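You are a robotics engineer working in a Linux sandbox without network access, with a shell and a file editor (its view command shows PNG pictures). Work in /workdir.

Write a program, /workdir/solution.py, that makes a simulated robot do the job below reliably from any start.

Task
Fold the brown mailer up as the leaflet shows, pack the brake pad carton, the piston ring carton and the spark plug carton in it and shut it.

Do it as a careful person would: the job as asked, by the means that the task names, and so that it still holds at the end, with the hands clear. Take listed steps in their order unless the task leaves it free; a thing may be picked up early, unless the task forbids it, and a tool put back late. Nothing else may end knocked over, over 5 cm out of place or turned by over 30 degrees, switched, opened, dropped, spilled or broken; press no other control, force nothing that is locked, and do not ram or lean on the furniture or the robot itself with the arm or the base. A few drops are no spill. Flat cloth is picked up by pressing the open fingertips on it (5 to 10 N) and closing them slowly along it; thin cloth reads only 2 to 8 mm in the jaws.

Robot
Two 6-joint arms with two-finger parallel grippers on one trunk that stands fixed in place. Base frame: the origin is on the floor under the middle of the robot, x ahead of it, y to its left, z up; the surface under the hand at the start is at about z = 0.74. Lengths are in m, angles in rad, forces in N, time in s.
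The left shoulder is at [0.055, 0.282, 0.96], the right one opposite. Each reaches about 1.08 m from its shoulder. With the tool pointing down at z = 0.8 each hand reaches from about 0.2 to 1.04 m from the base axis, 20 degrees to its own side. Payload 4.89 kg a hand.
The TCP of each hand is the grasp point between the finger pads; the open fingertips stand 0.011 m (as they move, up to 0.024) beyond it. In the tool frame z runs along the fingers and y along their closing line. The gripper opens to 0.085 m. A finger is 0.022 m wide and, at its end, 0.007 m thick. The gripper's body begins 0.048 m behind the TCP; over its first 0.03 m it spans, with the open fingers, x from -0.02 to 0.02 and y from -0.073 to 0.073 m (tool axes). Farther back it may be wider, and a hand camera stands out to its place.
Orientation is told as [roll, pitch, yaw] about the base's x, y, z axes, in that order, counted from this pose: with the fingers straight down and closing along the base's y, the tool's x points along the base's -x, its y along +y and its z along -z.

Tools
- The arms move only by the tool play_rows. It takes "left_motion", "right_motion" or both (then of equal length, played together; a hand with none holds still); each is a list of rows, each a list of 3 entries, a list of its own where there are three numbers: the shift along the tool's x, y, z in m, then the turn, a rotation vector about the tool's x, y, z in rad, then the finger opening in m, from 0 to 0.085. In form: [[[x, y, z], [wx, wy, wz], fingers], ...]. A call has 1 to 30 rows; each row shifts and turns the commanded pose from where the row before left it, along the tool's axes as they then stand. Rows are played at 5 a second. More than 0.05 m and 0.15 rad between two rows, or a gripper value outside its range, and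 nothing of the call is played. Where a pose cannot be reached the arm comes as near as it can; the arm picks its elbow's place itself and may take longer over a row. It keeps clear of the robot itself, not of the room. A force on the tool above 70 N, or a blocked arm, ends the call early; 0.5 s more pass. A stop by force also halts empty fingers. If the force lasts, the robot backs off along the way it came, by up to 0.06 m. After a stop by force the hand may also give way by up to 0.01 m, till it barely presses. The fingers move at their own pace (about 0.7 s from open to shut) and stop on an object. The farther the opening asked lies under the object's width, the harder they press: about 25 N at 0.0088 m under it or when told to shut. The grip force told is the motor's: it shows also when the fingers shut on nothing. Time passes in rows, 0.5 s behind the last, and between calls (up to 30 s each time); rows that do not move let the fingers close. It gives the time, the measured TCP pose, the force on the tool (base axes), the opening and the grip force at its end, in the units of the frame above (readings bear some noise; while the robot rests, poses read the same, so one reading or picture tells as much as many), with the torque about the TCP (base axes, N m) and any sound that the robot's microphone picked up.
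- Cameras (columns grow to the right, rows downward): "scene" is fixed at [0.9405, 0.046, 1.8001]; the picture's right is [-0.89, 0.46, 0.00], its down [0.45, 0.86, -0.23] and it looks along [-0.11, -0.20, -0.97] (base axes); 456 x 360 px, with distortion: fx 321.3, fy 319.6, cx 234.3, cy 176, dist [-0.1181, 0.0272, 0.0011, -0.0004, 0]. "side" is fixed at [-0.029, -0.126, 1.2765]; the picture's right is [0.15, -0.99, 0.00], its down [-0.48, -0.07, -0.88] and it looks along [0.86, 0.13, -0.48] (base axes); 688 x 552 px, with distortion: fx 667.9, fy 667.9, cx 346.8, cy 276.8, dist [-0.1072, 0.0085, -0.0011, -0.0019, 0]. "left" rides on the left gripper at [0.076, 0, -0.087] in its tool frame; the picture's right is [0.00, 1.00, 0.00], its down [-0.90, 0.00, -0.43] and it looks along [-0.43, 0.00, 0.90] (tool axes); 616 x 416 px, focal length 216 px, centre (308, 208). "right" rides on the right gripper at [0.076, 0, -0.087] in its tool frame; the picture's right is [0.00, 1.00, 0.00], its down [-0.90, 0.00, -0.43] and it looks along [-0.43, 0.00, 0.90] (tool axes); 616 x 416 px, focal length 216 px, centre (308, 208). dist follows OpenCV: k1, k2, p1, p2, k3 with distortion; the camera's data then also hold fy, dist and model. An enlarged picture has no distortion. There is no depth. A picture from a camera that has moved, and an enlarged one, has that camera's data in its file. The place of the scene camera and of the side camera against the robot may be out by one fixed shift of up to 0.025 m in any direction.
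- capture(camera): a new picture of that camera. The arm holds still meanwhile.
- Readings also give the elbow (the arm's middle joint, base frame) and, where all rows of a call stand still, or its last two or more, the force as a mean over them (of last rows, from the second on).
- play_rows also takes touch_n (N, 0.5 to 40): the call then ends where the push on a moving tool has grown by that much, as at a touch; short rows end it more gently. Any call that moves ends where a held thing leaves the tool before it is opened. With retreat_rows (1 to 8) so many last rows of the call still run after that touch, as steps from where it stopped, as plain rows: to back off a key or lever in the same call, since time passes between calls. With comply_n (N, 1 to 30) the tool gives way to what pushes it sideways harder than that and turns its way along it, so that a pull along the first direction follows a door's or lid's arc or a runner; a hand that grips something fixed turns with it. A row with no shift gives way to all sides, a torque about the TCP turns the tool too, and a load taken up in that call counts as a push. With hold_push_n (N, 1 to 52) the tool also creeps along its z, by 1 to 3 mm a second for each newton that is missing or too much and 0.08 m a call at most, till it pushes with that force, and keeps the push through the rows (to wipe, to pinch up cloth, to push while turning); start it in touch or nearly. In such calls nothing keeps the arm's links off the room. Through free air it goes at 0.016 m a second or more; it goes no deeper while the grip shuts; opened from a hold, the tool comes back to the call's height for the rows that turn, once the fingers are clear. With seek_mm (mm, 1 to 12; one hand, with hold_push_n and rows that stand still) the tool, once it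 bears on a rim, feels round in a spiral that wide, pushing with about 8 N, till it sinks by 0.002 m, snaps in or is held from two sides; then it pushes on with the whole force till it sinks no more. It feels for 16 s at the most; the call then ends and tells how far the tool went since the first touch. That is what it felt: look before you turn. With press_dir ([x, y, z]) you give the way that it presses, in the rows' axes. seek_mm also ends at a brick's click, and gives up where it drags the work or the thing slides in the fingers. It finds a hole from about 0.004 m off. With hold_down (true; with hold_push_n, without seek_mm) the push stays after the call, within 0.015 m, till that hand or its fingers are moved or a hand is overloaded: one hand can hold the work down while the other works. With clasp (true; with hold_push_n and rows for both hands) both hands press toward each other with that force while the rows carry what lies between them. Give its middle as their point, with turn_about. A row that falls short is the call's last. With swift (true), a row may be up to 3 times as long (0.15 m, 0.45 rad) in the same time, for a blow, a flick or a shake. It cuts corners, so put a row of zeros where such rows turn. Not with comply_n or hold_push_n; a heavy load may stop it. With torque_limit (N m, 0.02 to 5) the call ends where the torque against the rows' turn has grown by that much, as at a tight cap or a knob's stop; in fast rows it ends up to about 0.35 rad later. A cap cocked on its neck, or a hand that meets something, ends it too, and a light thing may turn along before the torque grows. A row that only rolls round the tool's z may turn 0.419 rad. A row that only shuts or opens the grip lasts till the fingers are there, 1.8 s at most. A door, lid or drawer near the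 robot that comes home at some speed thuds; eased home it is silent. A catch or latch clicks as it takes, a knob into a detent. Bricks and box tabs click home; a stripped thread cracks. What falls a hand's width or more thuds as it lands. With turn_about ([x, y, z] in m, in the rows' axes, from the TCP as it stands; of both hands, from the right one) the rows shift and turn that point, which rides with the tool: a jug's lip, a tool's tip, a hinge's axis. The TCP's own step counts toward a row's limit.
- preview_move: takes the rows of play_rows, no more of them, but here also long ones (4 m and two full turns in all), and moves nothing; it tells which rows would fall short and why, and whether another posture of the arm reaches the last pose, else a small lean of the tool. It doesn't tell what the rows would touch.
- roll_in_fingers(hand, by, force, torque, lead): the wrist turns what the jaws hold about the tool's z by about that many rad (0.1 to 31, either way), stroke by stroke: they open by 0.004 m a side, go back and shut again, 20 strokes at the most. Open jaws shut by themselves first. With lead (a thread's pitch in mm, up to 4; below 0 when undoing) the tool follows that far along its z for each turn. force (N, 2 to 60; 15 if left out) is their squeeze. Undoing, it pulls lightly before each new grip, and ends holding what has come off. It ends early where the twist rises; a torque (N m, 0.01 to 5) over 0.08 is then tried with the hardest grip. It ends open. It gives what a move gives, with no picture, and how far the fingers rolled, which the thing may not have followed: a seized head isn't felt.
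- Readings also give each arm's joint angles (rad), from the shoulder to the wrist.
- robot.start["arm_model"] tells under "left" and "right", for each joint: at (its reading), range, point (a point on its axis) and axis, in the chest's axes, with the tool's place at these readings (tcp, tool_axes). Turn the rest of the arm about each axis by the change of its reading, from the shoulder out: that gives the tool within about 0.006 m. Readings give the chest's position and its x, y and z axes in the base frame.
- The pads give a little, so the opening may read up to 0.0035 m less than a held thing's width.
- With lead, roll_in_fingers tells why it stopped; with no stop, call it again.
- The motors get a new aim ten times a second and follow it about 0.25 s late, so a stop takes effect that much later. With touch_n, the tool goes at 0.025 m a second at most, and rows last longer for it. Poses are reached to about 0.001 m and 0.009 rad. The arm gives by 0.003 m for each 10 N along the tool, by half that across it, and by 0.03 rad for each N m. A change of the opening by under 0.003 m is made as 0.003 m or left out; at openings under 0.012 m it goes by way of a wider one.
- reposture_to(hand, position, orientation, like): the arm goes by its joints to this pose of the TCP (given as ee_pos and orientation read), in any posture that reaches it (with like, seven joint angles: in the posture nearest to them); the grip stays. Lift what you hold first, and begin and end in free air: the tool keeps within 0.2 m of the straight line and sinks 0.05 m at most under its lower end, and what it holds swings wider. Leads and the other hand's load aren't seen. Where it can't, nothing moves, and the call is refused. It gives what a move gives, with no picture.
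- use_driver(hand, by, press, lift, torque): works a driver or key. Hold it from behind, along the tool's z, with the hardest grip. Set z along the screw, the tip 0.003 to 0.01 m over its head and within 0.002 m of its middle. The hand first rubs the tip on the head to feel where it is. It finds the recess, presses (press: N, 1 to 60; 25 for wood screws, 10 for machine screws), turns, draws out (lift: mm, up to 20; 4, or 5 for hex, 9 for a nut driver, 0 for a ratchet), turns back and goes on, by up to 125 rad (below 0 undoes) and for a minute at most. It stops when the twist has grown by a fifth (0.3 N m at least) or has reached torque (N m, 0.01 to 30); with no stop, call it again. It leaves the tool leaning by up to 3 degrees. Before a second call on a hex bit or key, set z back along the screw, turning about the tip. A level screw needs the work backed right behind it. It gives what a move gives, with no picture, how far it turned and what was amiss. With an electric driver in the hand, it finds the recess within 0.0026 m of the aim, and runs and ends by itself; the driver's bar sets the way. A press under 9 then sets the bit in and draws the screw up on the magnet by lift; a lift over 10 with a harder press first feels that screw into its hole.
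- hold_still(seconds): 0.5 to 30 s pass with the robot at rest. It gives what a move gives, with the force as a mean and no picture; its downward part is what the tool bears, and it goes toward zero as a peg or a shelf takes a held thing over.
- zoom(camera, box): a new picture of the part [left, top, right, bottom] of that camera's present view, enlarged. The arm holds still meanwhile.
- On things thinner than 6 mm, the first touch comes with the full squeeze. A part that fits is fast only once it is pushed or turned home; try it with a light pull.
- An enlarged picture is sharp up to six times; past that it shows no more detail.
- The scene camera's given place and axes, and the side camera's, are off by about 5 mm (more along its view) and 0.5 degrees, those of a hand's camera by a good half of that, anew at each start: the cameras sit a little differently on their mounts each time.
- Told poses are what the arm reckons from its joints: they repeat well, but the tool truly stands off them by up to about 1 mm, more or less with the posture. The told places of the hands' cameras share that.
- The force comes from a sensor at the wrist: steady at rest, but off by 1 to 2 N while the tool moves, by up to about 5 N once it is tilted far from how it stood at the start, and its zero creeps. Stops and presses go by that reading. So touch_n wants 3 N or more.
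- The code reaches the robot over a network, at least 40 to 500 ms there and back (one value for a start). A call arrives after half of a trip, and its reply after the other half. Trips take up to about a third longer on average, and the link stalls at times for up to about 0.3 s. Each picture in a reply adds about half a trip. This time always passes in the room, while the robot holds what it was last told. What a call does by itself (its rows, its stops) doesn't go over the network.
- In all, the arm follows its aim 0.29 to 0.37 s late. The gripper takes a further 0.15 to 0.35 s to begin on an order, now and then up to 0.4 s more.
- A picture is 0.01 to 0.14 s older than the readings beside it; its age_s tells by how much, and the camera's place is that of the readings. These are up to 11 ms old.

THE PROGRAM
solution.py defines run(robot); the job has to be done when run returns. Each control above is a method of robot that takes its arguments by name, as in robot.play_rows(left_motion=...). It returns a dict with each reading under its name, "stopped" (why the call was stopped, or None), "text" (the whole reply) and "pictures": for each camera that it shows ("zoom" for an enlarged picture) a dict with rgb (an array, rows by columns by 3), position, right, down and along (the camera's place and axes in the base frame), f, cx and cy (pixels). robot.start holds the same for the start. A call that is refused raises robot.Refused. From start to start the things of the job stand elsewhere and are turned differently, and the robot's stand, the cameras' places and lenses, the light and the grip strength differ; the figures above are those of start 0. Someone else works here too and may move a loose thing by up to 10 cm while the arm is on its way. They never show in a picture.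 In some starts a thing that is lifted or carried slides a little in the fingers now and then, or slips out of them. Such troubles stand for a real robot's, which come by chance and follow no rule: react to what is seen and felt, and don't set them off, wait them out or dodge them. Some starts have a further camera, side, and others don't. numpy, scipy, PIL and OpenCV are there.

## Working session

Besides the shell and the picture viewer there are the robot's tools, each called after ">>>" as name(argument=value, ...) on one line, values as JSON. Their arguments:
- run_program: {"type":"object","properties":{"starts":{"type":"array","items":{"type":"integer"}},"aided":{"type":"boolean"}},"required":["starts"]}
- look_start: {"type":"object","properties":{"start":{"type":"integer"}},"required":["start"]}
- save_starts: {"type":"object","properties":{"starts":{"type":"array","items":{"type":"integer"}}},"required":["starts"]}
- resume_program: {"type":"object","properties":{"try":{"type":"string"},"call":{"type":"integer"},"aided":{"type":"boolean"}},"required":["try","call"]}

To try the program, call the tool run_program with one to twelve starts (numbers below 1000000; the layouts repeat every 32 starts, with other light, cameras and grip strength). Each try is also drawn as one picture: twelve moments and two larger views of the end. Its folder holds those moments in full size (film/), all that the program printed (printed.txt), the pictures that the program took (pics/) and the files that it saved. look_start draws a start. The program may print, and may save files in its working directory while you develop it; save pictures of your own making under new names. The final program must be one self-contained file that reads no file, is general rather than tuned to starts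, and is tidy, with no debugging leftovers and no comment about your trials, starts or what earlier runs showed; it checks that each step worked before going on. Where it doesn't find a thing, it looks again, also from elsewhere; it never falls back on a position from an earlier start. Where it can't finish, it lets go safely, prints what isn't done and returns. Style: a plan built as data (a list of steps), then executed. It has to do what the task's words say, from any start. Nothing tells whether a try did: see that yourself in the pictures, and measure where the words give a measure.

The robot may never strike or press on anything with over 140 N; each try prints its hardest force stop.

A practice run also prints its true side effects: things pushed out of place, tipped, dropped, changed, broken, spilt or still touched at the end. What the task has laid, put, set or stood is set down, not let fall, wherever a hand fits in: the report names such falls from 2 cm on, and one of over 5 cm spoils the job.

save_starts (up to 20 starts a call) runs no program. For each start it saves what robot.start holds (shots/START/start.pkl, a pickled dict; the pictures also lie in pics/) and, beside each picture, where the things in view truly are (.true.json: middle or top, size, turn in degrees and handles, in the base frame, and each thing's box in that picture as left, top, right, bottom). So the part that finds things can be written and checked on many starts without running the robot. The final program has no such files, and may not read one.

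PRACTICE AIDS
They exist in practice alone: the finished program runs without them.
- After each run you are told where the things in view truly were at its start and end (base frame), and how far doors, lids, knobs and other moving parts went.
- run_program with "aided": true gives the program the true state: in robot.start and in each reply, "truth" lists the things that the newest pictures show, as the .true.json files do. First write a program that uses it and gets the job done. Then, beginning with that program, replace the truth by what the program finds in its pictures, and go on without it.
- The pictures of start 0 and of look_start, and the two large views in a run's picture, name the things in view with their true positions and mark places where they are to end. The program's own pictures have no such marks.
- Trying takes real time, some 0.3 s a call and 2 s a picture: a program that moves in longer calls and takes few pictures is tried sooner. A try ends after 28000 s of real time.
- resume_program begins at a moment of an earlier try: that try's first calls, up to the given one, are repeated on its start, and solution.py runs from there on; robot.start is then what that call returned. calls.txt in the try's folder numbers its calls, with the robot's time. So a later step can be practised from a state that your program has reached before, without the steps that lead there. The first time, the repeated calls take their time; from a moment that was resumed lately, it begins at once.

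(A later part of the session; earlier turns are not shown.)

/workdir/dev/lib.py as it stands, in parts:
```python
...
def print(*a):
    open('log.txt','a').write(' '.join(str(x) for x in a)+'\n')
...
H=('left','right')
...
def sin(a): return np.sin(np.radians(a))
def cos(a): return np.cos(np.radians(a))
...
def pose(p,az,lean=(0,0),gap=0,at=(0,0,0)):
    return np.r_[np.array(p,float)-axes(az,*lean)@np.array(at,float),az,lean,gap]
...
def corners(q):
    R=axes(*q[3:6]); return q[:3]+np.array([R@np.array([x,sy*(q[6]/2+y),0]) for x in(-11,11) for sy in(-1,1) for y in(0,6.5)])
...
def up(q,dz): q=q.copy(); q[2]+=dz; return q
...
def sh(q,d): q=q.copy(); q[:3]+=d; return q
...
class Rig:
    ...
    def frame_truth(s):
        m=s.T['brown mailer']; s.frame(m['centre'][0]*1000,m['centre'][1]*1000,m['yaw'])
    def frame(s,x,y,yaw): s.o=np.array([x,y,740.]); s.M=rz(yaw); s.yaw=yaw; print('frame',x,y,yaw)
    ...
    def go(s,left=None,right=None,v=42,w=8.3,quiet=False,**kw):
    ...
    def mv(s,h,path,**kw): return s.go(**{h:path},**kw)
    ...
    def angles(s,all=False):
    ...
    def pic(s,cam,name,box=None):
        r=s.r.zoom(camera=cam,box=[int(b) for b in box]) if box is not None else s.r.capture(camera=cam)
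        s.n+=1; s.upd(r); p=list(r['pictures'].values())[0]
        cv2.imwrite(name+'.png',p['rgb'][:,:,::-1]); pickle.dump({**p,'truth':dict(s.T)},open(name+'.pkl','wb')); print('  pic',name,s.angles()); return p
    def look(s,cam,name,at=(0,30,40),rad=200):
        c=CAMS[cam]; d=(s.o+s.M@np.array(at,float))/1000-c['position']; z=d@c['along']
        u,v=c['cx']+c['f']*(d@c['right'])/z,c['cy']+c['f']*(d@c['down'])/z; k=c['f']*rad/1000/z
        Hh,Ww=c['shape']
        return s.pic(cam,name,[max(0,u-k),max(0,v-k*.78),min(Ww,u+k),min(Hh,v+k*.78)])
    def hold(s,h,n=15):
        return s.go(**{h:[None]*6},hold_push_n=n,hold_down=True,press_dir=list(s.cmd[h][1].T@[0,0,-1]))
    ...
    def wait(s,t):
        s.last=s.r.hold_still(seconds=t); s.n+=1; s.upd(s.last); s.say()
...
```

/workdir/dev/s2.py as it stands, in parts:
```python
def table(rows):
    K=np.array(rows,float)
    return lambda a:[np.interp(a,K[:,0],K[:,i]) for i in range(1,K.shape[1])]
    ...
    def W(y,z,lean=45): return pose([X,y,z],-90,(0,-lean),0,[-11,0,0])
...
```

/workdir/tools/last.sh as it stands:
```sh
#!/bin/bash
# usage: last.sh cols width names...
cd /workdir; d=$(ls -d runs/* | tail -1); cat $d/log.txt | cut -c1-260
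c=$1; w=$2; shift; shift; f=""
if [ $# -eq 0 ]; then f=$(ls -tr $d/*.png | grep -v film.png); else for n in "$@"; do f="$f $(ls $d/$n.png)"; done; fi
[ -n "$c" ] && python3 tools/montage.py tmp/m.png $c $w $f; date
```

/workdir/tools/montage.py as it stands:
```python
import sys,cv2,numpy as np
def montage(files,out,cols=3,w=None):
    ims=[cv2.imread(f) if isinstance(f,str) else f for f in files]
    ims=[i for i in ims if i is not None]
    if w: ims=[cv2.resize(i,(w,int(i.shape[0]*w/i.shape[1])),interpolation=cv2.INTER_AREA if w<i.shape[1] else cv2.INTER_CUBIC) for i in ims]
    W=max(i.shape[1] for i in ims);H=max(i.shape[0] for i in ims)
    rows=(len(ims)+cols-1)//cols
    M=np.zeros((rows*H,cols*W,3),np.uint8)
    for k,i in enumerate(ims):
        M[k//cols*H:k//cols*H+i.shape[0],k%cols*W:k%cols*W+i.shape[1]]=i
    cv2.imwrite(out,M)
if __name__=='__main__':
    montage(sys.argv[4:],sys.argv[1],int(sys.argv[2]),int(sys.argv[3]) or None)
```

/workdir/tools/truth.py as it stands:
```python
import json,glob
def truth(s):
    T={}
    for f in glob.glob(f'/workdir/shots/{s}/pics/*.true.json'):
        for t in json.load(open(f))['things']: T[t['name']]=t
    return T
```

View /workdir/tmp/m.png

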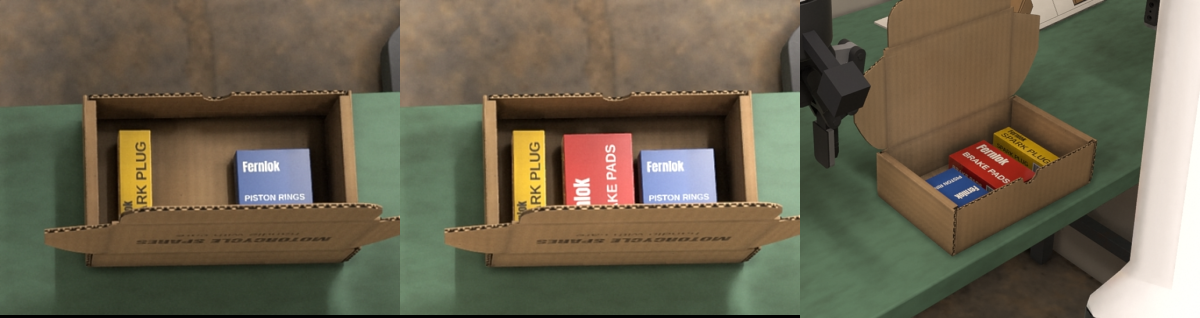

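```bash
cd /workdir
cat >> dev/s2.py <<'E'
def touch(p,n,az,lean,gap=0):
    q=pose(p,az,lean,gap); n=np.array(n,float); q[:3]+=n*(np.dot(p,n)-(corners(q)@n).max()); return q
def ul(a): return np.array([0,-sin(a),cos(a)])
H0=np.array([0,59.7,54.5])
def Gtuck(s,lam=0,tau=0,gap=0,d=14,X=40):
    return pose(H0+[s*X,0,0]+114.4*ul(lam)+d*ul(lam+tau),90-90*s,(0,-lam-tau),gap)
def Wwing(s,th,back=0):
    e=np.array([s*cos(th),-sin(th),0]); n=np.array([-s*sin(th),-cos(th),0])
    lx,ly=table([[0,35,15],[90,35,-12],[175,22,-32]])(th)
    return touch(H0+[87*s,0,72]+30*e-(1.5+back)*n,n,90-90*s,(lx*s,ly))
def grip_tuck(g,s):
    h=H[s>0]; G=lambda gap,d:Gtuck(s,0,0,gap,d)
    g.mv(h,[pose([s*170,20,245],90-90*s,(0,0),60),G(60,76),G(60,14)]); g.mv(h,[G(0,14),None,None,None])
def drop_tuck(g,s):
    h=H[s>0]; G=lambda gap,d:Gtuck(s,0,0,gap,d)
    g.mv(h,[G(50,14),None,None,G(50,76),pose([s*190,59,245],90-90*s,(20*s,0),0)])
def wing(g,s,top=180):
    h=H[s>0]; W=lambda th,b=0:Wwing(s,th,b)
    g.mv(h,[sh(W(0,15),[70*s,0,20]),W(0,15)])
    g.mv(h,[W(t) for t in (0,20,40,60,80,100,120,140,160,top)]+[None,None]); g.look('side',f'w{s}',(0,40,110),180)
    g.mv(h,[W(t) for t in (150,120)]+[W(90,10),sh(W(90),[70*s,0,20])])
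E
cat > dev/e11.py <<'E'
def run(robot):
    g=Rig(robot); g.pic('scene','s0'); g.frame_truth()
    grip_tuck(g,-1); wing(g,1); drop_tuck(g,-1)
    grip_tuck(g,1); wing(g,-1)
    g.look('side','a',(0,40,110),180)
    for k in((-3,25),(-6,50),(-9,75),(-10,100)): g.go(right=[Gtuck(1,*k),None])
    g.look('side','b',(0,40,110),180)
    g.go(right=[Gtuck(1,-5,75),Gtuck(1,0,50)]); g.go(right=[Gtuck(1,0,50,40),None,None,Gtuck(1,0,50,40,80)])
    g.look('side','c',(0,40,110),180)
E
python3 tools/mk.py 4 s2 e11; cat tools/fake.py; cat tools/mk.py; ATPOSE=1 python3 tools/fake.py 4 554 276 0
```

```text
"""dry run of solution.py: reach, joint 7, hand-hand clearance, wall clearance.  usage: fake.py START [U V yaw]"""
import sys,os,pickle,numpy as np,copy
sys.path[:0]=['/workdir/tools','/workdir']
from truth import truth
from scipy.spatial.transform import Rotation as Rot
from scipy.spatial import cKDTree
R0=np.diag([-1.,1,-1])
def tipoff(g): return float(np.interp(g,[0,10,20,30,40,50,60,70,80,85],[24.3,24.2,23.7,22.9,21.7,20.1,18.1,15.7,12.7,11]))
def ik(h,p,R):
    s=1 if h=='left' else -1; B=np.array([60,420*s,960.]); W=p-242*R[:,2]; d=W-B
    a=np.arctan2(d[1],d[0])+s*np.arcsin(134/np.hypot(*d[:2])); f=np.array([np.cos(a),np.sin(a),0]); l=s*np.array([-f[1],f[0],0])
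    w=np.cross(R[:,2],l)*s; w/=np.linalg.norm(w); W1=W-100*w+134*l; r=(W1-B)@f; z=W1[2]-B[2]; D=np.hypot(r,z)
    e=np.arctan2(z,r)+np.arccos(np.clip((425**2+D*D-392**2)/(850*D),-1,1)); E=B+425*(f*np.cos(e)+[0,0,np.sin(e)])
    q7=np.degrees(np.arctan2(np.cross(-w,R[:,0])@R[:,2],-w@R[:,0]))
    caps=[(E,W1,40),(W1+58*l,W1-134*l,42),(W-130*w,W,42),(W-20*R[:,2],W+110*R[:,2],40)]
    return min(817-D,np.hypot(max(W1[0]-160,0),max(W1[2]-800,0))-66,D-130),q7,caps
def box(x,y,h,d=6):
    g=np.stack(np.meshgrid(*[np.linspace(a,b,max(2,int(abs(b-a)/d)+1)) for a,b in(x,y,h)]),-1).reshape(-1,3); return g
_G={}
def grip(g):
    g=round(g/5)*5
    if g not in _G:
        o=24.3-tipoff(g); P=[]
        for s in(-1,1):
            P+=[box((-11,11),(s*g/2,s*(g/2+6.5)),(0,37),4),box((-7,7),(s*g/2,s*(g/2+12.5)),(6,42),4),box((-13,13),(s*g/2,s*(g/2+31)),(43,55))]
            a=np.array([g/2+25,50]); b=np.array([np.interp(g,[0,40,85],[55,60,60]),np.interp(g,[0,40,85],[86,93,96])])
            for t in np.linspace(0,1,9):
                c=a+(b-a)*t; P.append(box((-16,16),(s*(c[0]-6),s*(c[0]+6)),(c[1]-6,c[1]+6)))
                c=np.array([g/2+7,45])*(1-t)+t*np.array([13,100-o]); P.append(box((-19,19),(s*(c[0]-5),s*(c[0]+5)),(c[1]-4,c[1]+4)))
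        P+=[box((-15,15),(-35,35),(72-o,125-o)),box((63,96),(-12,12),(106-o,138-o)),box((-53,-33),(-15,15),(106-o,143-o)),box((37,63),(-5,5),(130-o,148-o))]
        t=np.linspace(0,6.28,30); P+=[np.c_[37.5*np.cos(t),37.5*np.sin(t),t*0+z-o] for z in range(124,170,6)]
        P=np.vstack(P); P[:,2]=tipoff(g)-P[:,2]; _G[g]=P
    return _G[g]
def capp(c): return np.vstack([np.c_[np.linspace(a,b,14),np.full(14,r)] for a,b,r in c])
class Fake:
    class Refused(Exception): pass
    def __init__(s,st,pose=None):
        s.start=pickle.load(open(f'/workdir/shots/{st}/start.pkl','rb')); s.T=truth(st); s.start['truth']=copy.deepcopy(list(s.T.values())); s.pose=pose
        if pose and os.environ.get('ATPOSE'): s.reply0(); s.start['truth']=list(s.T.values())
        s.P={h:[np.array(s.start[h+'_ee_pos'])*1000,Rot.from_euler('xyz',s.start[h+'_orientation']).as_matrix()@R0,85] for h in('left','right')}; s.t=0; s.n=0
    def reply0(s):
        if s.pose: U,V,y=s.pose; s.T['brown mailer'].update(centre=[(U+V)*.0007071,(V-U)*.0007071,.741],yaw=y-45)
    def reply(s,stop=None):
        s.reply0(); r=dict(s.start); r.update(text='time',stopped=stop,time=s.t,truth=list(s.T.values()))
        for h,(p,R,g) in s.P.items(): r[h+'_ee_pos']=list(p/1000); r[h+'_orientation']=list(Rot.from_matrix(R@R0).as_euler('xyz')); r[h+'_finger_gap']=g/1000
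        return r
    def play_rows(s,left_motion=None,right_motion=None,**kw):
        M={h:m for h,m in(('left',left_motion),('right',right_motion)) if m}; s.n+=1; worst=[999,0,999,0,999]; stop=None
        for i in range(len(next(iter(M.values())))):
            s.t+=.2; C={}; G={}
            for h in s.P:
                p,R,g=s.P[h]
                if h in M:
                    d,w,g=M[h][i]; assert np.linalg.norm(d)<=.05 and np.linalg.norm(w)<=.15 or kw.get('swift'),(d,w)
                    p=p+R@np.array(d)*1000; R=R@Rot.from_rotvec(w).as_matrix(); g*=1000; s.P[h]=[p,R,g]
                m,q7,c=ik(h,p,R); C[h]=capp(c); G[h]=p+grip(g)@R.T
                if h in M:
                    worst[0]=min(worst[0],m); worst[1]=max(worst[1],abs(q7)); worst[3]=max(worst[3],(C[h]@[.7071,.7071,0,1]).max(),(G[h]@[.7071,.7071,0]).max())
                    worst[4]=min(worst[4],G[h][(grip(g)[:,2]<tipoff(g)-15)&(G[h]@[.7071,.7071,0]>(s.pose[1]-95 if s.pose else 0)),2].min(initial=999)-740)
                    worst[4]=min(worst[4],(C[h][:,2]-C[h][:,3]).min()-775)
                    if 'touch_n' in kw and G[h][:,2].min()<740.3: stop='touch'
            d=cKDTree(G['left']).query(G['right'])[0].min()
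            for a,b in(('left','right'),('right','left')): d=min(d,(cKDTree(G[a]).query(C[b][:,:3])[0]-C[b][:,3]).min())
            d=min(d,(np.linalg.norm(C['left'][:,None,:3]-C['right'][None,:,:3],axis=2)-C['left'][:,None,3]-C['right'][None,:,3]).min()); worst[2]=min(worst[2],d)
            if stop: break
        s.t+=.8; f=sys._getframe(1); names=[]
        while f: names.append(f.f_code.co_name+':'+str(f.f_lineno)); f=f.f_back
        name=[n for n in names if n.split(':')[0] not in('go','mv','hold','free','<module>')][0]
        bad=worst[0]<25 or worst[1]>165 or worst[2]<30 or worst[3]>(s.pose[1]+480 if s.pose else 800) or worst[4]<5
        if bad or os.environ.get('ALL'): print(f'#{s.n} t{s.t:.0f} {name} reach {worst[0]:.0f} q7 {worst[1]:.0f} hands {worst[2]:.0f} V {worst[3]:.0f} table {worst[4]:.0f}')
        return s.reply(stop)
    def capture(s,camera): s.n+=1; r=s.reply(); r['pictures']={camera:s.start['pictures'].get(camera,s.start['pictures']['left'])}; return r
    def zoom(s,camera,box): return s.capture(camera)
    def hold_still(s,seconds): s.n+=1; return s.reply()
if __name__=='__main__':
    import solution; os.chdir('/workdir/tmp'); open('log.txt','w')
    f=Fake(int(sys.argv[1]),[float(a) for a in sys.argv[2:5]]); solution.run(f); print('calls',f.n,'time',round(f.t))
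import sys,pickle
st=sys.argv[1]
d=pickle.load(open(f'/workdir/shots/{st}/start.pkl','rb'))
C={k:{**{a:(b.tolist() if hasattr(b,'tolist') else b) for a,b in p.items() if a!='rgb'},'shape':p['rgb'].shape[:2]} for k,p in d['pictures'].items() if k in('scene','side')}
open('/workdir/solution.py','w').write(open('/workdir/dev/lib.py').read()+f'\nCAMS={C!r}\n'+''.join(open(f'/workdir/dev/{n}.py').read() for n in sys.argv[2:]))
#4 t9 wing:305 reach 9 q7 142 hands 86 V 469 table 132
#19 t35 run:313 reach 203 q7 112 hands 159 V 343 table -40
#21 t37 run:315 reach 196 q7 129 hands 161 V 339 table -4
calls 23 time 39
```

```bash
cd /workdir && sed -i 's/\[\[0,35,15\],\[90,35,-12\]/[[0,15,15],[90,30,-12]/; s/sh(W(0,15),\[70\*s,0,20\])/sh(W(0,15),[50*s,0,30])/; s/sh(W(90),\[70\*s,0,20\])/sh(W(90),[50*s,0,20])/' dev/s2.py && python3 tools/mk.py 4 s2 e11; ATPOSE=1 python3 tools/fake.py 4 554 276 0
```

```text
#19 t35 run:313 reach 203 q7 112 hands 141 V 343 table -40
#21 t37 run:315 reach 196 q7 129 hands 142 V 339 table -4
calls 23 time 38
```

>>> resume_program(try="038_start4", call=114, aided=true)

```text
start 4: the program ran to its end; ended at 311 s after 23 calls; force stops 0; side effects: none; picture: runs/039_start4/film.png
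truly, at the start (base frame, m): brown mailer middle [0.633, -0.188, 0.741], turned -47.0 degrees; brake pad carton middle [0.471, 0.099, 0.751], turned 166.0 degrees; brown mailer inside top [0.636, -0.185, 0.743], turned -47.0 degrees; piston ring carton middle [0.753, 0.129, 0.749], turned 156.0 degrees; spark plug carton middle [0.861, -0.26, 0.752], turned -55.0 degrees; brown mailer left back ear middle [0.611, -0.043, 0.741], turned to 0.0 degrees (shut 90.0, open 0.0); brown mailer left inner wall middle [0.507, -0.054, 0.741], turned to 0.0 degrees (shut 90.0, open 0.0); brown mailer left lid wing middle [0.684, 0.007, 0.741], turned to 0.0 degrees (shut 90.0, open 0.0); brown mailer front wall middle [0.571, -0.247, 0.741], turned to 0.0 degrees (shut 90.0, open 0.0); brown mailer left wall top middle [0.527, -0.076, 0.741], turned to 0.0 degrees (shut 90.0, open 0.0); brown mailer left outer wall middle [0.547, -0.097, 0.741], turned to -0.0 degrees (shut 90.0, open 0.0); brown mailer right front ear middle [0.655, -0.334, 0.741], turned to -0.0 degrees (shut 90.0, open 0.0); brown mailer left front ear middle [0.489, -0.158, 0.741], turned to -0.0 degrees (shut 90.0, open 0.0); brown mailer right outer wall middle [0.719, -0.279, 0.741], turned to -0.0 degrees (shut 90.0, open 0.0); brown mailer right wall top middle [0.74, -0.301, 0.741], turned to 0.0 degrees (shut 90.0, open 0.0); brown mailer lid middle [0.756, -0.072, 0.741], turned to -0.0 degrees (shut 90.0, open 0.0)
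truly, at the end (base frame, m): brown mailer middle [0.603, -0.184, 0.741], turned -46.0 degrees; brake pad carton middle [0.469, 0.1, 0.751], turned 165.0 degrees; brown mailer inside top [0.606, -0.181, 0.743], turned -46.0 degrees; piston ring carton middle [0.565, -0.148, 0.752], turned 134.0 degrees; spark plug carton middle [0.647, -0.232, 0.755], turned -138.0 degrees; brown mailer tuck flap middle [0.626, -0.162, 0.926], turned to 34.8 degrees (shut 90.0, open 0.0); brown mailer left lid wing middle [0.567, -0.1, 0.851], turned to 93.3 degrees (shut 90.0, open 0.0); brown mailer left wall top middle [0.537, -0.116, 0.795], turned to 89.5 degrees (shut 90.0, open 0.0); brown mailer right lid wing middle [0.687, -0.223, 0.851], turned to 93.2 degrees (shut 90.0, open 0.0); brown mailer left outer wall middle [0.535, -0.113, 0.768], turned to 89.5 degrees (shut 90.0, open 0.0); brown mailer left inner wall middle [0.54, -0.118, 0.769], turned to 89.8 degrees (shut 90.0, open 0.0); brown mailer lid middle [0.641, -0.148, 0.852], turned to 4.3 degrees (shut 90.0, open 0.0); brown mailer left front ear middle [0.513, -0.139, 0.767], turned to 89.5 degrees (shut 90.0, open 0.0); brown mailer right wall top middle [0.67, -0.253, 0.794], turned to 94.2 degrees (shut 90.0, open 0.0); brown mailer front wall middle [0.561, -0.225, 0.768], turned to 89.4 degrees (shut 90.0, open 0.0); brown mailer right front ear middle [0.646, -0.276, 0.767], turned to 89.5 degrees (shut 90.0, open 0.0)
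truly, parts that move: brown mailer left back ear turns from 90 (shut) to 0 (open) degrees: 0 at the start, 0 to 89.5 on the way, 89.5 at the end; brown mailer left inner wall turns from 90 (shut) to 0 (open) degrees: 0 at the start, 0 to 89.8 on the way, 89.8 at the end; brown mailer left lid wing turns from 90 (shut) to 0 (open) degrees: 0 at the start, 0 to 172 on the way, 93.3 at the end; brown mailer front wall turns from 90 (shut) to 0 (open) degrees: 0 at the start, 0 to 89.4 on the way, 89.4 at the end; brown mailer left wall top turns from 90 (shut) to 0 (open) degrees: 0 at the start, 0 to 89.5 on the way, 89.5 at the end; brown mailer left outer wall turns from 90 (shut) to 0 (open) degrees: -0 at the start, -0 to 89.5 on the way, 89.5 at the end; brown mailer right front ear turns from 90 (shut) to 0 (open) degrees: -0 at the start, -0 to 89.5 on the way, 89.5 at the end; brown mailer left front ear turns from 90 (shut) to 0 (open) degrees: -0 at the start, -0 to 89.5 on the way, 89.5 at the end
```

```bash
cd /workdir && tools/last.sh 3 400
```

```text
  pic s0 LFE=90 RFE=90 LBE=90 LO=90 LT=90 LI=90 RO=90 RT=94 RI=85 LW=9 @(587,-199,1) -46
frame 587.0 -199.0 -46.0
#2 t270 L -40,60,182.7 F 0,0,1 g60 | B=89 @(0,0,1) 0
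#3 t272 L -40,60,182.9 F -0,-0,1 g3 | @(0,0,2) 0
#4 t276 R 117,83,126.4 F -1,1,1 g0 | RBE=90
#5 t279 R 58,51,126.4 F 2,-7,1 g0 | F=89 RW=172 @(-0,1,2) 1
  pic w1 
#7 t281 R 148,29,146.9 F -1,-2,2 g0 | RW=93 @(-0,1,2) 0
#8 t284 L -191,59,244.4 F -1,0,2 g0 | @(-0,1,1) 0
#9 t287 R 40,59,183.1 F 0,-0,1 g60 | 
#10 t289 R 40,59,182.5 F 1,-0,0 g3 | @(-0,1,2) 0
#11 t291 L -118,82,126.4 F -1,-0,1 g0 | @(-1,1,2) 0
#12 t294 L -58,51,126.7 F -2,-2,2 g0 | LW=172 @(-1,4,2) -1
  pic w-1 
#14 t297 L -149,30,146.5 F 0,-0,1 g0 | LW=93 @(-1,1,2) 0
  pic a 
#16 t300 R 40,60,182.0 F 2,-2,1 g3 | B=91 Lid=8 T=11 @(0,28,2) 0 tilt1
#17 t301 R 40,61,178.8 F 1,-5,3 g3 | Lid=15 T=24 @(-0,53,4) 0 tilt3
#18 t303 R 40,64,173.7 F 2,-7,4 g3 | T=47 @(-0,57,4) 0 tilt2
#19 t305 R 40,65,167.5 F 3,-8,4 g3 | T=69 @(0,64,4) 0 tilt3
  pic b 
#21 t308 R 40,48,178.1 F 2,-5,2 g3 | Lid=8 T=40 @(0,22,2) 0 tilt1
#22 t310 R 40,-2,220.7 F 2,-5,1 g40 | Lid=4 T=35 @(0,22,1) 0
  pic c 
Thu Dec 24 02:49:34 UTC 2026
```

View /workdir/tmp/m.png

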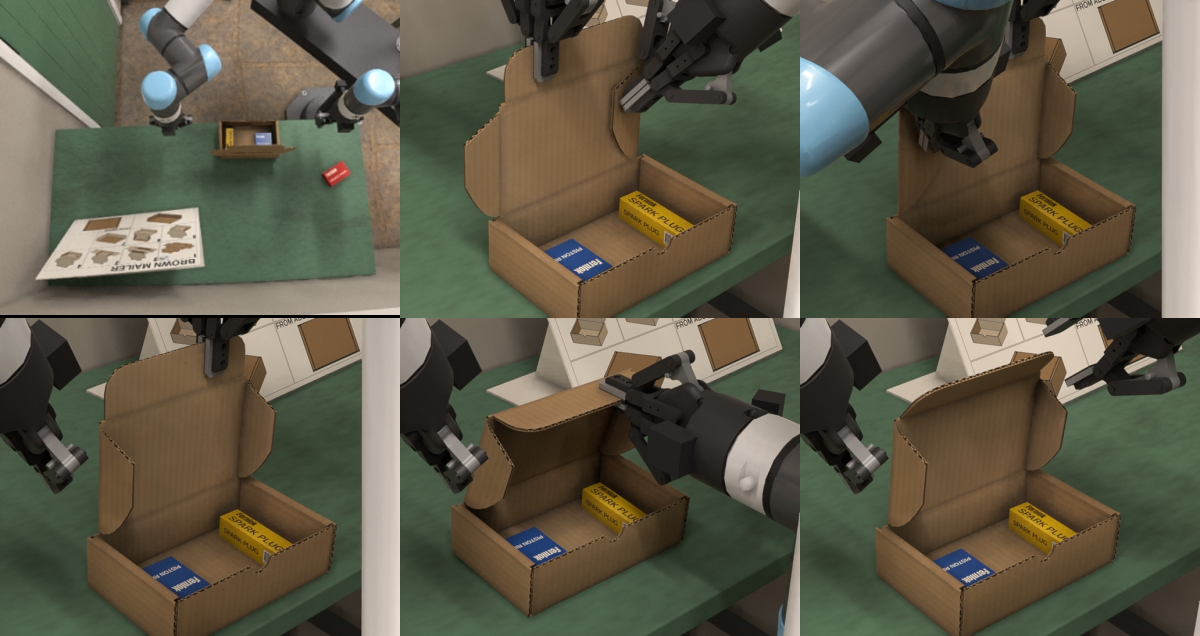

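```bash
cd /workdir
cat >> dev/s2.py <<'E'
def Hwall(z): return pose([-103,-10,z],180,(-25,0),50)
def hold_wall(g):
    g.go(left=[sh(Hwall(90),[-30,0,0]),Hwall(62)]); g.go(left=[Hwall(49),None],v=4)
def Cl(lam,tau,b,gap=60,X=0):
    c=H0+[X,0,0]+114.4*ul(lam); B=c+b*ul(lam+tau)-1.5*ul(lam+tau+90)
    k=np.degrees(np.arcsin(((B-c)@ul(lam+90)+1.5)/gap)); 
    return pose(B-gap/2*ul(lam+k),0,(0,90-lam-k),gap)
def ClA(lam,a,lean,gap=60,X=0):
    A=H0+[X,0,0]+(114.4-a)*ul(lam)-1.5*ul(lam+90)
    return pose(A+gap/2*ul(90-lean),0,(0,lean),gap)
E
cat > dev/e12.py <<'E'
def run(robot):
    g=Rig(robot); g.frame(587,-199,-46)
    hold_wall(g)
    for k in((-3,25),(-6,50),(-9,75),(-12,105)): g.go(right=[Gtuck(1,*k),None])
    g.look('side','b',(0,40,110),180)
    g.go(right=[Gtuck(1,-5,75),Gtuck(1,0,52)]); g.go(right=[Gtuck(1,0,52,60),None,None,Gtuck(1,0,52,60,70)])
    g.go(right=[up(Gtuck(1,0,40,60,70),25),up(ClA(-3,12,10),70),ClA(-3,12,10),None]); g.look('side','c',(0,40,110),180)
    g.go(right=[ClA(15,18,15),ClA(30,25,20),ClA(42,30,20),None],v=15); g.look('side','d',(0,0,90),160)
    for k in((45,55,35),(45,75,35),(48,95,33),(52,110,30),(62,110,27),(73,108,24)): g.go(right=[Cl(*k),None],v=10)
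    g.look('side','e',(0,0,90),160)
    g.go(right=[ClA(76,45,0),ClA(78,25,0),None],v=10)
    g.go(right=[ClA(85,25,0),None],v=5)
    g.go(right=[ClA(91,25,0),None],v=5); g.look('side','f',(0,0,90),160)
    g.go(right=[up(ClA(90,25,0),60),None],v=15); g.go(left=[Hwall(90)],right=pose([240,0,150],0,(0,0),60));  g.wait(5); g.look('side','g',(0,0,50),160); print(g.angles(True))
E
python3 tools/mk.py 4 s2 e12; ATPOSE=1 python3 tools/fake.py 4 554 276 0; sed -n '110,132p' runs/039_start4/calls.txt | cut -c1-150
```

```text
#6 t14 run:321 reach 201 q7 112 hands 86 V 344 table -55
#8 t16 run:323 reach 195 q7 127 hands 87 V 340 table -16
calls 28 time 40
110 259.4 s play_rows
111 261.2 s play_rows
112 263.8 s play_rows
113 264.2 s zoom
114 264.7 s zoom
115 265.3 s capture
116 269.9 s play_rows
117 271.6 s play_rows
118 275.5 s play_rows
119 278.9 s play_rows
120 279.2 s zoom
121 281.4 s play_rows
122 284.2 s play_rows
123 287.3 s play_rows
124 289.1 s play_rows
125 291.1 s play_rows
126 294.4 s play_rows
127 294.8 s zoom
128 297.2 s play_rows
129 297.5 s zoom
130 299.6 s play_rows
131 301.3 s play_rows
132 303.1 s play_rows
```

>>> resume_program(try="039_start4", call=129, aided=true)

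```text
start 4: the program ran to its end; ended at 351 s after 29 calls; force stops 0; side effects: none; picture: runs/040_start4/film.png
truly, at the start (base frame, m): brown mailer middle [0.633, -0.188, 0.741], turned -47.0 degrees; brake pad carton middle [0.471, 0.099, 0.751], turned 166.0 degrees; brown mailer inside top [0.636, -0.185, 0.743], turned -47.0 degrees; piston ring carton middle [0.753, 0.129, 0.749], turned 156.0 degrees; spark plug carton middle [0.861, -0.26, 0.752], turned -55.0 degrees; brown mailer left back ear middle [0.611, -0.043, 0.741], turned to 0.0 degrees (shut 90.0, open 0.0); brown mailer left inner wall middle [0.507, -0.054, 0.741], turned to 0.0 degrees (shut 90.0, open 0.0); brown mailer left lid wing middle [0.684, 0.007, 0.741], turned to 0.0 degrees (shut 90.0, open 0.0); brown mailer front wall middle [0.571, -0.247, 0.741], turned to 0.0 degrees (shut 90.0, open 0.0); brown mailer left wall top middle [0.527, -0.076, 0.741], turned to 0.0 degrees (shut 90.0, open 0.0); brown mailer left outer wall middle [0.547, -0.097, 0.741], turned to -0.0 degrees (shut 90.0, open 0.0); brown mailer right front ear middle [0.655, -0.334, 0.741], turned to -0.0 degrees (shut 90.0, open 0.0); brown mailer left front ear middle [0.489, -0.158, 0.741], turned to -0.0 degrees (shut 90.0, open 0.0); brown mailer right outer wall middle [0.719, -0.279, 0.741], turned to -0.0 degrees (shut 90.0, open 0.0); brown mailer right wall top middle [0.74, -0.301, 0.741], turned to 0.0 degrees (shut 90.0, open 0.0); brown mailer lid middle [0.756, -0.072, 0.741], turned to -0.0 degrees (shut 90.0, open 0.0)
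truly, at the end (base frame, m): brown mailer middle [0.605, -0.188, 0.741], turned -48.0 degrees; brake pad carton middle [0.469, 0.1, 0.751], turned 165.0 degrees; brown mailer inside top [0.608, -0.185, 0.743], turned -48.0 degrees; piston ring carton middle [0.565, -0.153, 0.752], turned 132.0 degrees; spark plug carton middle [0.646, -0.24, 0.755], turned -139.0 degrees; brown mailer left lid wing middle [0.546, -0.125, 0.814], turned to 93.2 degrees (shut 90.0, open 0.0); brown mailer left wall top middle [0.541, -0.118, 0.795], turned to 89.0 degrees (shut 90.0, open 0.0); brown mailer left front ear middle [0.516, -0.14, 0.767], turned to 89.5 degrees (shut 90.0, open 0.0); brown mailer left outer wall middle [0.539, -0.115, 0.768], turned to 89.5 degrees (shut 90.0, open 0.0); brown mailer left inner wall middle [0.543, -0.121, 0.769], turned to 90.2 degrees (shut 90.0, open 0.0); brown mailer tuck flap middle [0.563, -0.226, 0.87], turned to 18.1 degrees (shut 90.0, open 0.0); brown mailer lid middle [0.614, -0.18, 0.829], turned to 52.2 degrees (shut 90.0, open 0.0); brown mailer front wall middle [0.561, -0.228, 0.768], turned to 89.6 degrees (shut 90.0, open 0.0); brown mailer back wall middle [0.648, -0.149, 0.768], turned to 91.4 degrees (shut 90.0, open 0.0); brown mailer right lid wing middle [0.662, -0.252, 0.814], turned to 93.1 degrees (shut 90.0, open 0.0); brown mailer right wall top middle [0.669, -0.259, 0.794], turned to 93.2 degrees (shut 90.0, open 0.0)
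truly, parts that move: brown mailer left back ear turns from 90 (shut) to 0 (open) degrees: 0 at the start, 0 to 89.8 on the way, 89.5 at the end; brown mailer left inner wall turns from 90 (shut) to 0 (open) degrees: 0 at the start, 0 to 90.2 on the way, 90.2 at the end; brown mailer left lid wing turns from 90 (shut) to 0 (open) degrees: 0 at the start, 0 to 172 on the way, 93.2 at the end; brown mailer front wall turns from 90 (shut) to 0 (open) degrees: 0 at the start, 0 to 89.6 on the way, 89.6 at the end; brown mailer left wall top turns from 90 (shut) to 0 (open) degrees: 0 at the start, 0 to 89.5 on the way, 89 at the end; brown mailer left outer wall turns from 90 (shut) to 0 (open) degrees: -0 at the start, -0 to 90.3 on the way, 89.5 at the end; brown mailer right front ear turns from 90 (shut) to 0 (open) degrees: -0 at the start, -0 to -0 on the way, -0 at the end; brown mailer left front ear turns from 90 (shut) to 0 (open) degrees: -0 at the start, -0 to 89.9 on the way, 89.5 at the end
```

```bash
cd /workdir && tools/last.sh 3 400
```

```text
frame 587 -199 -46
#1 t299 L -103,-10,62.1 F -0,1,2 g50 | F=89 B=90 LFE=90 LBE=90 LO=90 LT=90 LI=90 LW=93 RW=93 @(-1,1,2) 0
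#2 t301 L -102,-10,54.3 F -1,1,11 g51 ERR1,-0,5 | @(-0,1,1) 0
#3 t303 R 40,60,182.0 F 1,-4,3 g3 | T=22 @(-0,3,1) 0
#4 t305 R 40,62,179.1 F 4,-6,5 g3 | Lid=-2 T=46 @(1,4,2) 1
#5 t307 R 41,64,174.5 F 5,-8,7 g3 | B=88 Lid=-3 T=70 @(1,6,2) 1
#6 t309 R 41,69,167.5 F 5,-9,8 g3 | T=100 RT=94 @(2,8,1) 1
  pic b 
#8 t312 R 40,48,178.5 F 5,-4,5 g3 | B=90 Lid=3 T=49 @(3,7,2) 1
#9 t314 R 40,4,212.3 F 2,-6,2 g60 | Lid=1 @(3,7,1) 1
#10 t317 R -0,37,161.5 F -0,0,-0 g60 | 
  pic c 
#12 t321 R 1,-24,135.8 F -0,-7,16 g64 ERR1,-0,7 | Lid=45 T=23
  pic d 
#14 t323 R 1,-28,129.1 F 1,-6,14 g64 ERR1,-1,6 | Lid=50
#15 t324 R 1,-24,120.2 F 0,-8,12 g64 ERR1,-1,6 | Lid=54 T=25 @(2,19,1) 1
#16 t326 R 1,-18,105.8 F 2,-8,9 g63 ERR1,-2,4 | Lid=64 T=13 @(2,35,1) 2
#17 t328 R 1,-14,95.1 F 3,-7,6 g61 ERR1,-3,2 | Lid=72 T=-1 @(1,47,1) 2
#18 t330 R 1,-18,82.4 F 3,-5,4 g61 | Lid=77 T=1
   >> ['stopped in row 3 (right hand): the held thing left the tool; the commanded pose is now the measured one']
#20 t334 R -0,-22,67.8 F 1,-1,2 g60 | Lid=80 T=17 @(-1,51,1) 3
  pic e 
#22 t336 R 0,-57,74.9 F 1,1,2 g61 | Lid=79 @(3,21,1) -2
#23 t338 R -0,-59,63.8 F 1,0,2 g61 | Lid=85
#24 t340 R -0,-58,57.9 F -1,1,9 g62 ERR-0,2,3 | Lid=87
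  pic f 
#26 t343 R -0,-60,115.6 F 1,-0,0 g60 | Lid=59 @(4,20,1) -2
#27 t345 L -103,-10,94.2 F -1,1,1 g50 ERR0,0,4 R 240,-0,150.1 F 0,-0,0 g60 | Lid=52 @(5,21,1) -2
#28 t351 L -103,-10,94.1 F -1,0,1 g50 ERR0,0,4 R 240,-0,149.9 F 0,-0,0 g60 | 
  pic g 
F=90 B=91 Lid=52 T=18 LFE=90 LBE=90 LO=90 LT=89 LI=90 LW=93 RW=93
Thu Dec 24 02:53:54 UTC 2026
```

View /workdir/tmp/m.png

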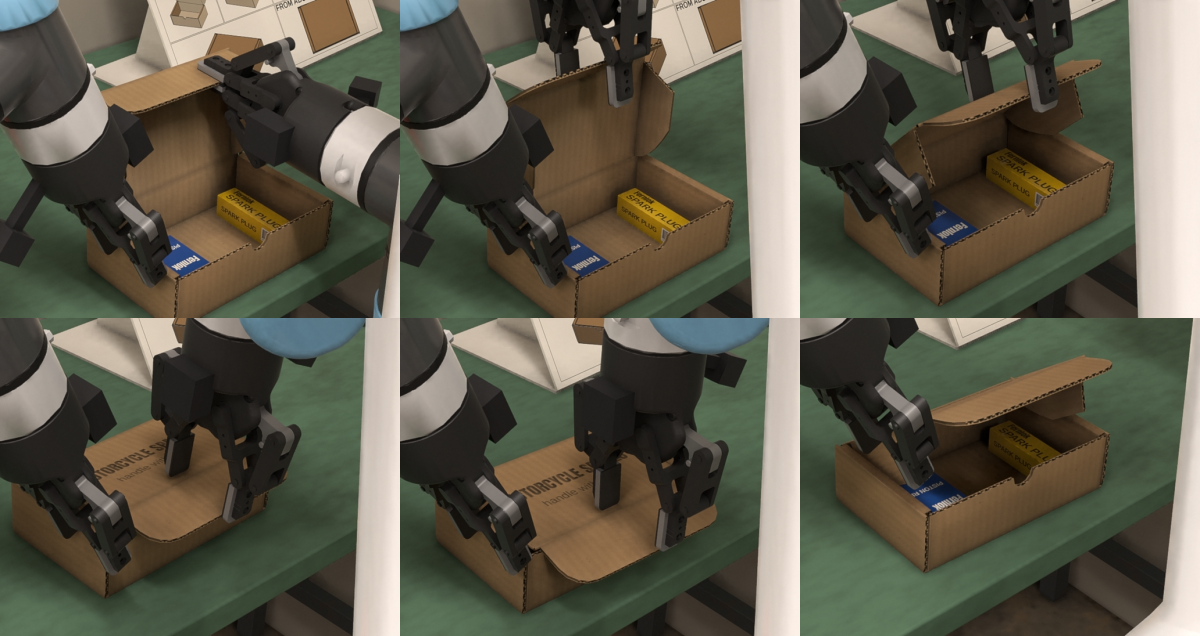

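```bash
cd /workdir && cat >> dev/s2.py <<'E'
def Block(d=0): return touch([10,62+d,22],[0,-1,0],90,(0,42),85)
E
cat > dev/e12.py <<'E'
def run(robot):
    g=Rig(robot); g.frame(587,-199,-46)
    g.go(left=[pose([-170,110,90],135,(-20,20),85),sh(Block(30),[-60,0,15]),Block(20),Block()])
    for k in((-3,25),(-6,50),(-9,75),(-12,108)): g.go(right=[Gtuck(1,*k),None])
    g.look('side','b',(0,40,110),180)
    g.go(right=[Gtuck(1,-5,75),Gtuck(1,0,52)]); g.go(right=[Gtuck(1,0,52,60),None,None,Gtuck(1,0,52,85,60)])
    g.go(right=[up(Gtuck(1,0,40,85,60),25),up(ClA(-5,12,10,85),70),ClA(-5,12,10,85),None]); g.look('side','c',(0,40,110),180)
    g.go(right=[ClA(20,18,25,85),ClA(42,25,32,85),None],v=15)
    g.go(right=[ClA(45,55,32,85),None],v=15); g.look('side','d',(0,0,90),160)
    for k in((47,55,30,74),(49,75,30,68),(51,95,30,59),(54,110,30,51),(63,110,30,51),(72,108,30,51)): g.go(right=[Cl(*k),None],v=10)
    g.look('side','e',(0,0,90),160)
    g.go(right=[ClA(76,45,0,51),ClA(78,25,0,51),None],v=10)
    g.go(right=[ClA(85,25,0,51),None],v=5)
    g.go(right=[ClA(93,25,0,51),None],v=5); g.look('side','f',(0,0,90),160)
    g.go(right=[up(ClA(90,25,0,51),60),None],v=15); g.go(left=[Block(30)],right=pose([240,0,150],0,(0,0),60));  g.wait(5); g.look('side','g',(0,0,50),160); print(g.angles(True))
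E
python3 tools/mk.py 4 s2 e12; ATPOSE=1 python3 tools/fake.py 4 554 276 0
```

```text
#5 t14 run:322 reach 202 q7 112 hands 39 V 344 table -68
#7 t17 run:324 reach 194 q7 127 hands 43 V 340 table -38
#9 t22 run:325 reach 222 q7 132 hands 30 V 390 table 171
#12 t25 run:327 reach 214 q7 116 hands 18 V 442 table 106
#14 t27 run:328 reach 233 q7 119 hands 26 V 423 table 108
calls 28 time 43
```

>>> resume_program(try="039_start4", call=129, aided=true)

```text
start 4: the program crashed; ended at 341 s after 24 calls; force stops 1, the hardest at 74 N; side effects: mailer lid is still touched; mailer flap is still touched; picture: runs/041_start4/film.png
truly, at the start (base frame, m): brown mailer middle [0.633, -0.188, 0.741], turned -47.0 degrees; brake pad carton middle [0.471, 0.099, 0.751], turned 166.0 degrees; brown mailer inside top [0.636, -0.185, 0.743], turned -47.0 degrees; piston ring carton middle [0.753, 0.129, 0.749], turned 156.0 degrees; spark plug carton middle [0.861, -0.26, 0.752], turned -55.0 degrees; brown mailer left back ear middle [0.611, -0.043, 0.741], turned to 0.0 degrees (shut 90.0, open 0.0); brown mailer left inner wall middle [0.507, -0.054, 0.741], turned to 0.0 degrees (shut 90.0, open 0.0); brown mailer left lid wing middle [0.684, 0.007, 0.741], turned to 0.0 degrees (shut 90.0, open 0.0); brown mailer front wall middle [0.571, -0.247, 0.741], turned to 0.0 degrees (shut 90.0, open 0.0); brown mailer left wall top middle [0.527, -0.076, 0.741], turned to 0.0 degrees (shut 90.0, open 0.0); brown mailer left outer wall middle [0.547, -0.097, 0.741], turned to -0.0 degrees (shut 90.0, open 0.0); brown mailer right front ear middle [0.655, -0.334, 0.741], turned to -0.0 degrees (shut 90.0, open 0.0); brown mailer left front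 ear middle [0.489, -0.158, 0.741], turned to -0.0 degrees (shut 90.0, open 0.0); brown mailer right outer wall middle [0.719, -0.279, 0.741], turned to -0.0 degrees (shut 90.0, open 0.0); brown mailer right wall top middle [0.74, -0.301, 0.741], turned to 0.0 degrees (shut 90.0, open 0.0); brown mailer lid middle [0.756, -0.072, 0.741], turned to -0.0 degrees (shut 90.0, open 0.0)
truly, at the end (base frame, m): brown mailer middle [0.544, -0.245, 0.742], turned -45.0 degrees; brake pad carton middle [0.469, 0.1, 0.751], turned 165.0 degrees; brown mailer inside top [0.547, -0.242, 0.743], turned -45.0 degrees; piston ring carton middle [0.511, -0.203, 0.752], turned 134.0 degrees; spark plug carton middle [0.594, -0.288, 0.755], turned -137.0 degrees; brown mailer lid middle [0.572, -0.217, 0.849], turned to 18.5 degrees (shut 90.0, open 0.0); brown mailer tuck flap middle [0.546, -0.243, 0.887], turned to 112.2 degrees (shut 90.0, open 0.0); brown mailer back wall middle [0.586, -0.203, 0.768], turned to 90.8 degrees (shut 90.0, open 0.0); brown mailer right lid wing middle [0.619, -0.291, 0.844], turned to 93.1 degrees (shut 90.0, open 0.0); brown mailer left lid wing middle [0.498, -0.169, 0.844], turned to 93.2 degrees (shut 90.0, open 0.0); brown mailer right wall top middle [0.611, -0.312, 0.794], turned to 94.0 degrees (shut 90.0, open 0.0); brown mailer left wall top middle [0.477, -0.177, 0.795], turned to 89.4 degrees (shut 90.0, open 0.0); brown mailer front wall middle [0.502, -0.286, 0.768], turned to 89.5 degrees (shut 90.0, open 0.0); brown mailer right inner wall middle [0.608, -0.31, 0.768], turned to 85.2 degrees (shut 90.0, open 0.0); brown mailer right outer wall middle [0.614, -0.315, 0.768], turned to 89.5 degrees (shut 90.0, open 0.0); brown mailer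 left outer wall middle [0.475, -0.175, 0.768], turned to 89.5 degrees (shut 90.0, open 0.0)
truly, parts that move: brown mailer left back ear turns from 90 (shut) to 0 (open) degrees: 0 at the start, 0 to 0 on the way, 0 at the end; brown mailer left inner wall turns from 90 (shut) to 0 (open) degrees: 0 at the start, 0 to 89.9 on the way, 89.9 at the end; brown mailer left lid wing turns from 90 (shut) to 0 (open) degrees: 0 at the start, 0 to 93.3 on the way, 93.2 at the end; brown mailer front wall turns from 90 (shut) to 0 (open) degrees: 0 at the start, 0 to 89.5 on the way, 89.5 at the end; brown mailer left wall top turns from 90 (shut) to 0 (open) degrees: 0 at the start, 0 to 89.5 on the way, 89.4 at the end; brown mailer left outer wall turns from 90 (shut) to 0 (open) degrees: -0 at the start, -0 to 89.5 on the way, 89.5 at the end; brown mailer right front ear turns from 90 (shut) to 0 (open) degrees: -0 at the start, -0 to 89.5 on the way, 89.5 at the end; brown mailer left front ear turns from 90 (shut) to 0 (open) degrees: -0 at the start, -0 to 89.5 on the way, 89.5 at the end
Traceback (most recent call last):
  File "solution.py", line 332, in run
    g.go(right=[ClA(93,25,0,51),None],v=5); g.look('side','f',(0,0,90),160)
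    ~~~~^^^^^^^^^^^^^^^^^^^^^^^^^^^^^^^^^^
  File "solution.py", line 114, in go
    if r['stopped'] and 'touch_n' not in kw and 'left the tool' not in r['text'] or 'out of reach' in r['text']: s.look('side','fail',(0,0,50),250); raise RuntimeError('stop')
                                                                                                                                                     ^^^^^^^^^^^^^^^^^^^^^^^^^^
RuntimeError: stop
```

```bash
cd /workdir && tools/last.sh 3 400
```

```text
frame 587 -199 -46
#1 t302 L 10,70,22.1 F -1,0,1 g85 | B=90 LO=90 LT=90 LI=90 RO=90 RT=94 RI=85 LW=93 RW=93 @(-1,1,2) 0
#2 t304 R 40,59,182.2 F 1,-4,2 g3 | T=22 @(1,1,3) 0 tilt1
#3 t306 R 40,62,178.8 F 2,-6,5 g3 | T=48 @(0,-1,5) 0 tilt4
#4 t307 R 40,64,174.1 F 2,-8,4 g3 | T=72 @(1,-2,7) 0 tilt6
#5 t309 R 41,71,165.8 F 3,-10,3 g3 | Lid=-2 T=105 @(2,-3,11) 0 tilt9
  pic b 
#7 t312 R 41,48,178.1 F 3,-5,4 g3 | T=53 @(2,-1,1) 0
#8 t314 R 40,12,206.0 F 2,-5,1 g85 | T=54
#9 t318 R -0,28,164.4 F 0,0,1 g85 | 
  pic c 
#11 t321 R 0,-35,144.9 F -0,2,0 g85 | F=90 B=91 Lid=3 @(2,-52,2) 1
#12 t323 R 1,-17,121.6 F -2,1,4 g85 | Lid=-0 T=78 @(2,-52,5) 1 tilt4
  pic d 
#14 t325 R 0,-20,114.3 F 1,1,3 g75 | T=92 @(1,-51,2) 1
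#15 t326 R 1,-19,108.5 F -1,1,9 g70 ERR1,1,3 | Lid=3 T=101 @(2,-50,1) 1
#16 t328 R 1,-17,104.0 F 0,-1,10 g62 ERR1,1,5 | Lid=6 T=108 @(2,-50,2) 1
#17 t330 R 1,-16,100.1 F -1,-2,15 g54 ERR1,1,7 | Lid=8 T=114
#18 t332 R 1,-20,90.9 F 1,-2,20 g55 ERR1,2,10 | Lid=35 T=110 @(1,-48,14) 1 tilt12
#19 t334 R 1,-23,79.8 F -0,0,23 g55 ERR1,3,12 | Lid=52 @(1,-47,19) 1 tilt18
  pic e T=112 RFE=90 @(1,-47,20) 1 tilt18
#21 t336 R 2,-43,93.9 F -1,11,38 g58 ERR2,10,19 | Lid=19 T=108 @(2,-57,1) 0
#22 t338 R 3,-45,92.8 F -2,3,58 g58 ERR3,9,29 | Lid=21 @(2,-58,2) 1
   >> ['stopped in row 3 (right hand): the force on the tool passed its limit at 74 N (the readings are from after the stop); the commanded pose is ']
#23 t340 R 3,-42,94.1 F 1,2,8 g53 | Lid=19 T=112 @(2,-62,1) 1
  pic fail @(3,-63,1) 1
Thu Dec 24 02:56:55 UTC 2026
```

View /workdir/tmp/m.png

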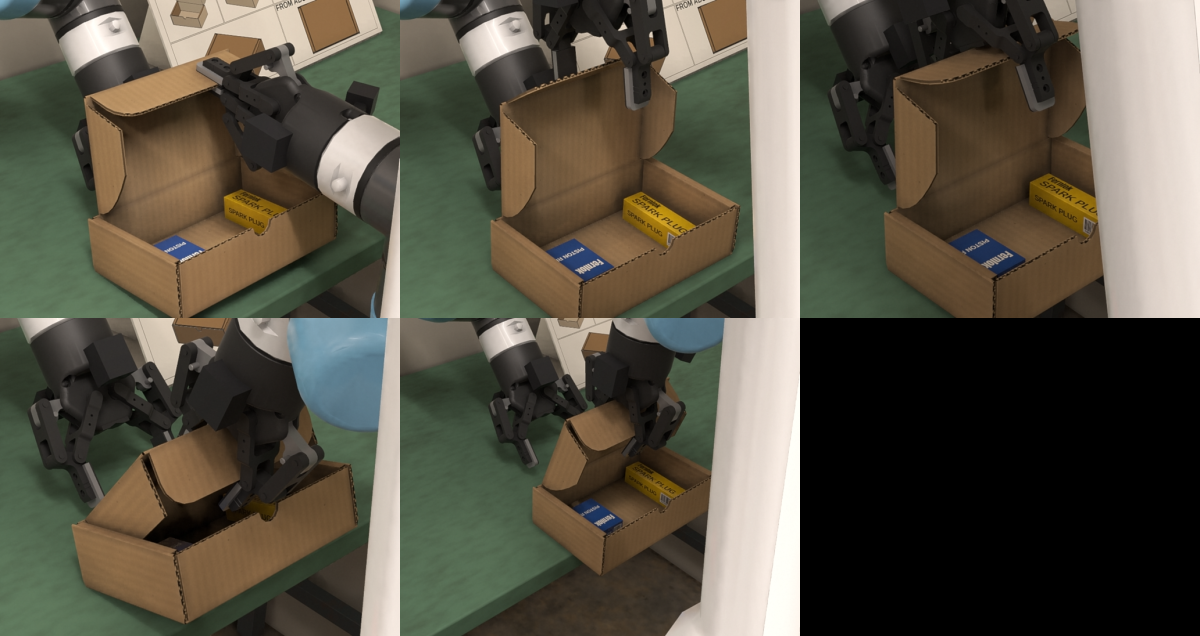

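```bash
cd /workdir && cat >> dev/s2.py <<'E'
def hold_wall(g):
    g.go(left=[sh(Hwall(90),[-30,0,0]),Hwall(58)]); g.hold('left',20)
E
python3 - <<'E'
s=open('/workdir/dev/e12.py').read().split('\n')
s[2]='    hold_wall(g)'
open('/workdir/dev/e12.py','w').write('\n'.join(s).replace('left=[Block(30)]','left=[Hwall(95)]'))
E
python3 tools/mk.py 4 s2 e12; ATPOSE=1 python3 tools/fake.py 4 554 276 0
```

```text
#6 t14 run:324 reach 202 q7 112 hands 86 V 344 table -68
#8 t16 run:326 reach 194 q7 127 hands 86 V 340 table -38
calls 29 time 42
```

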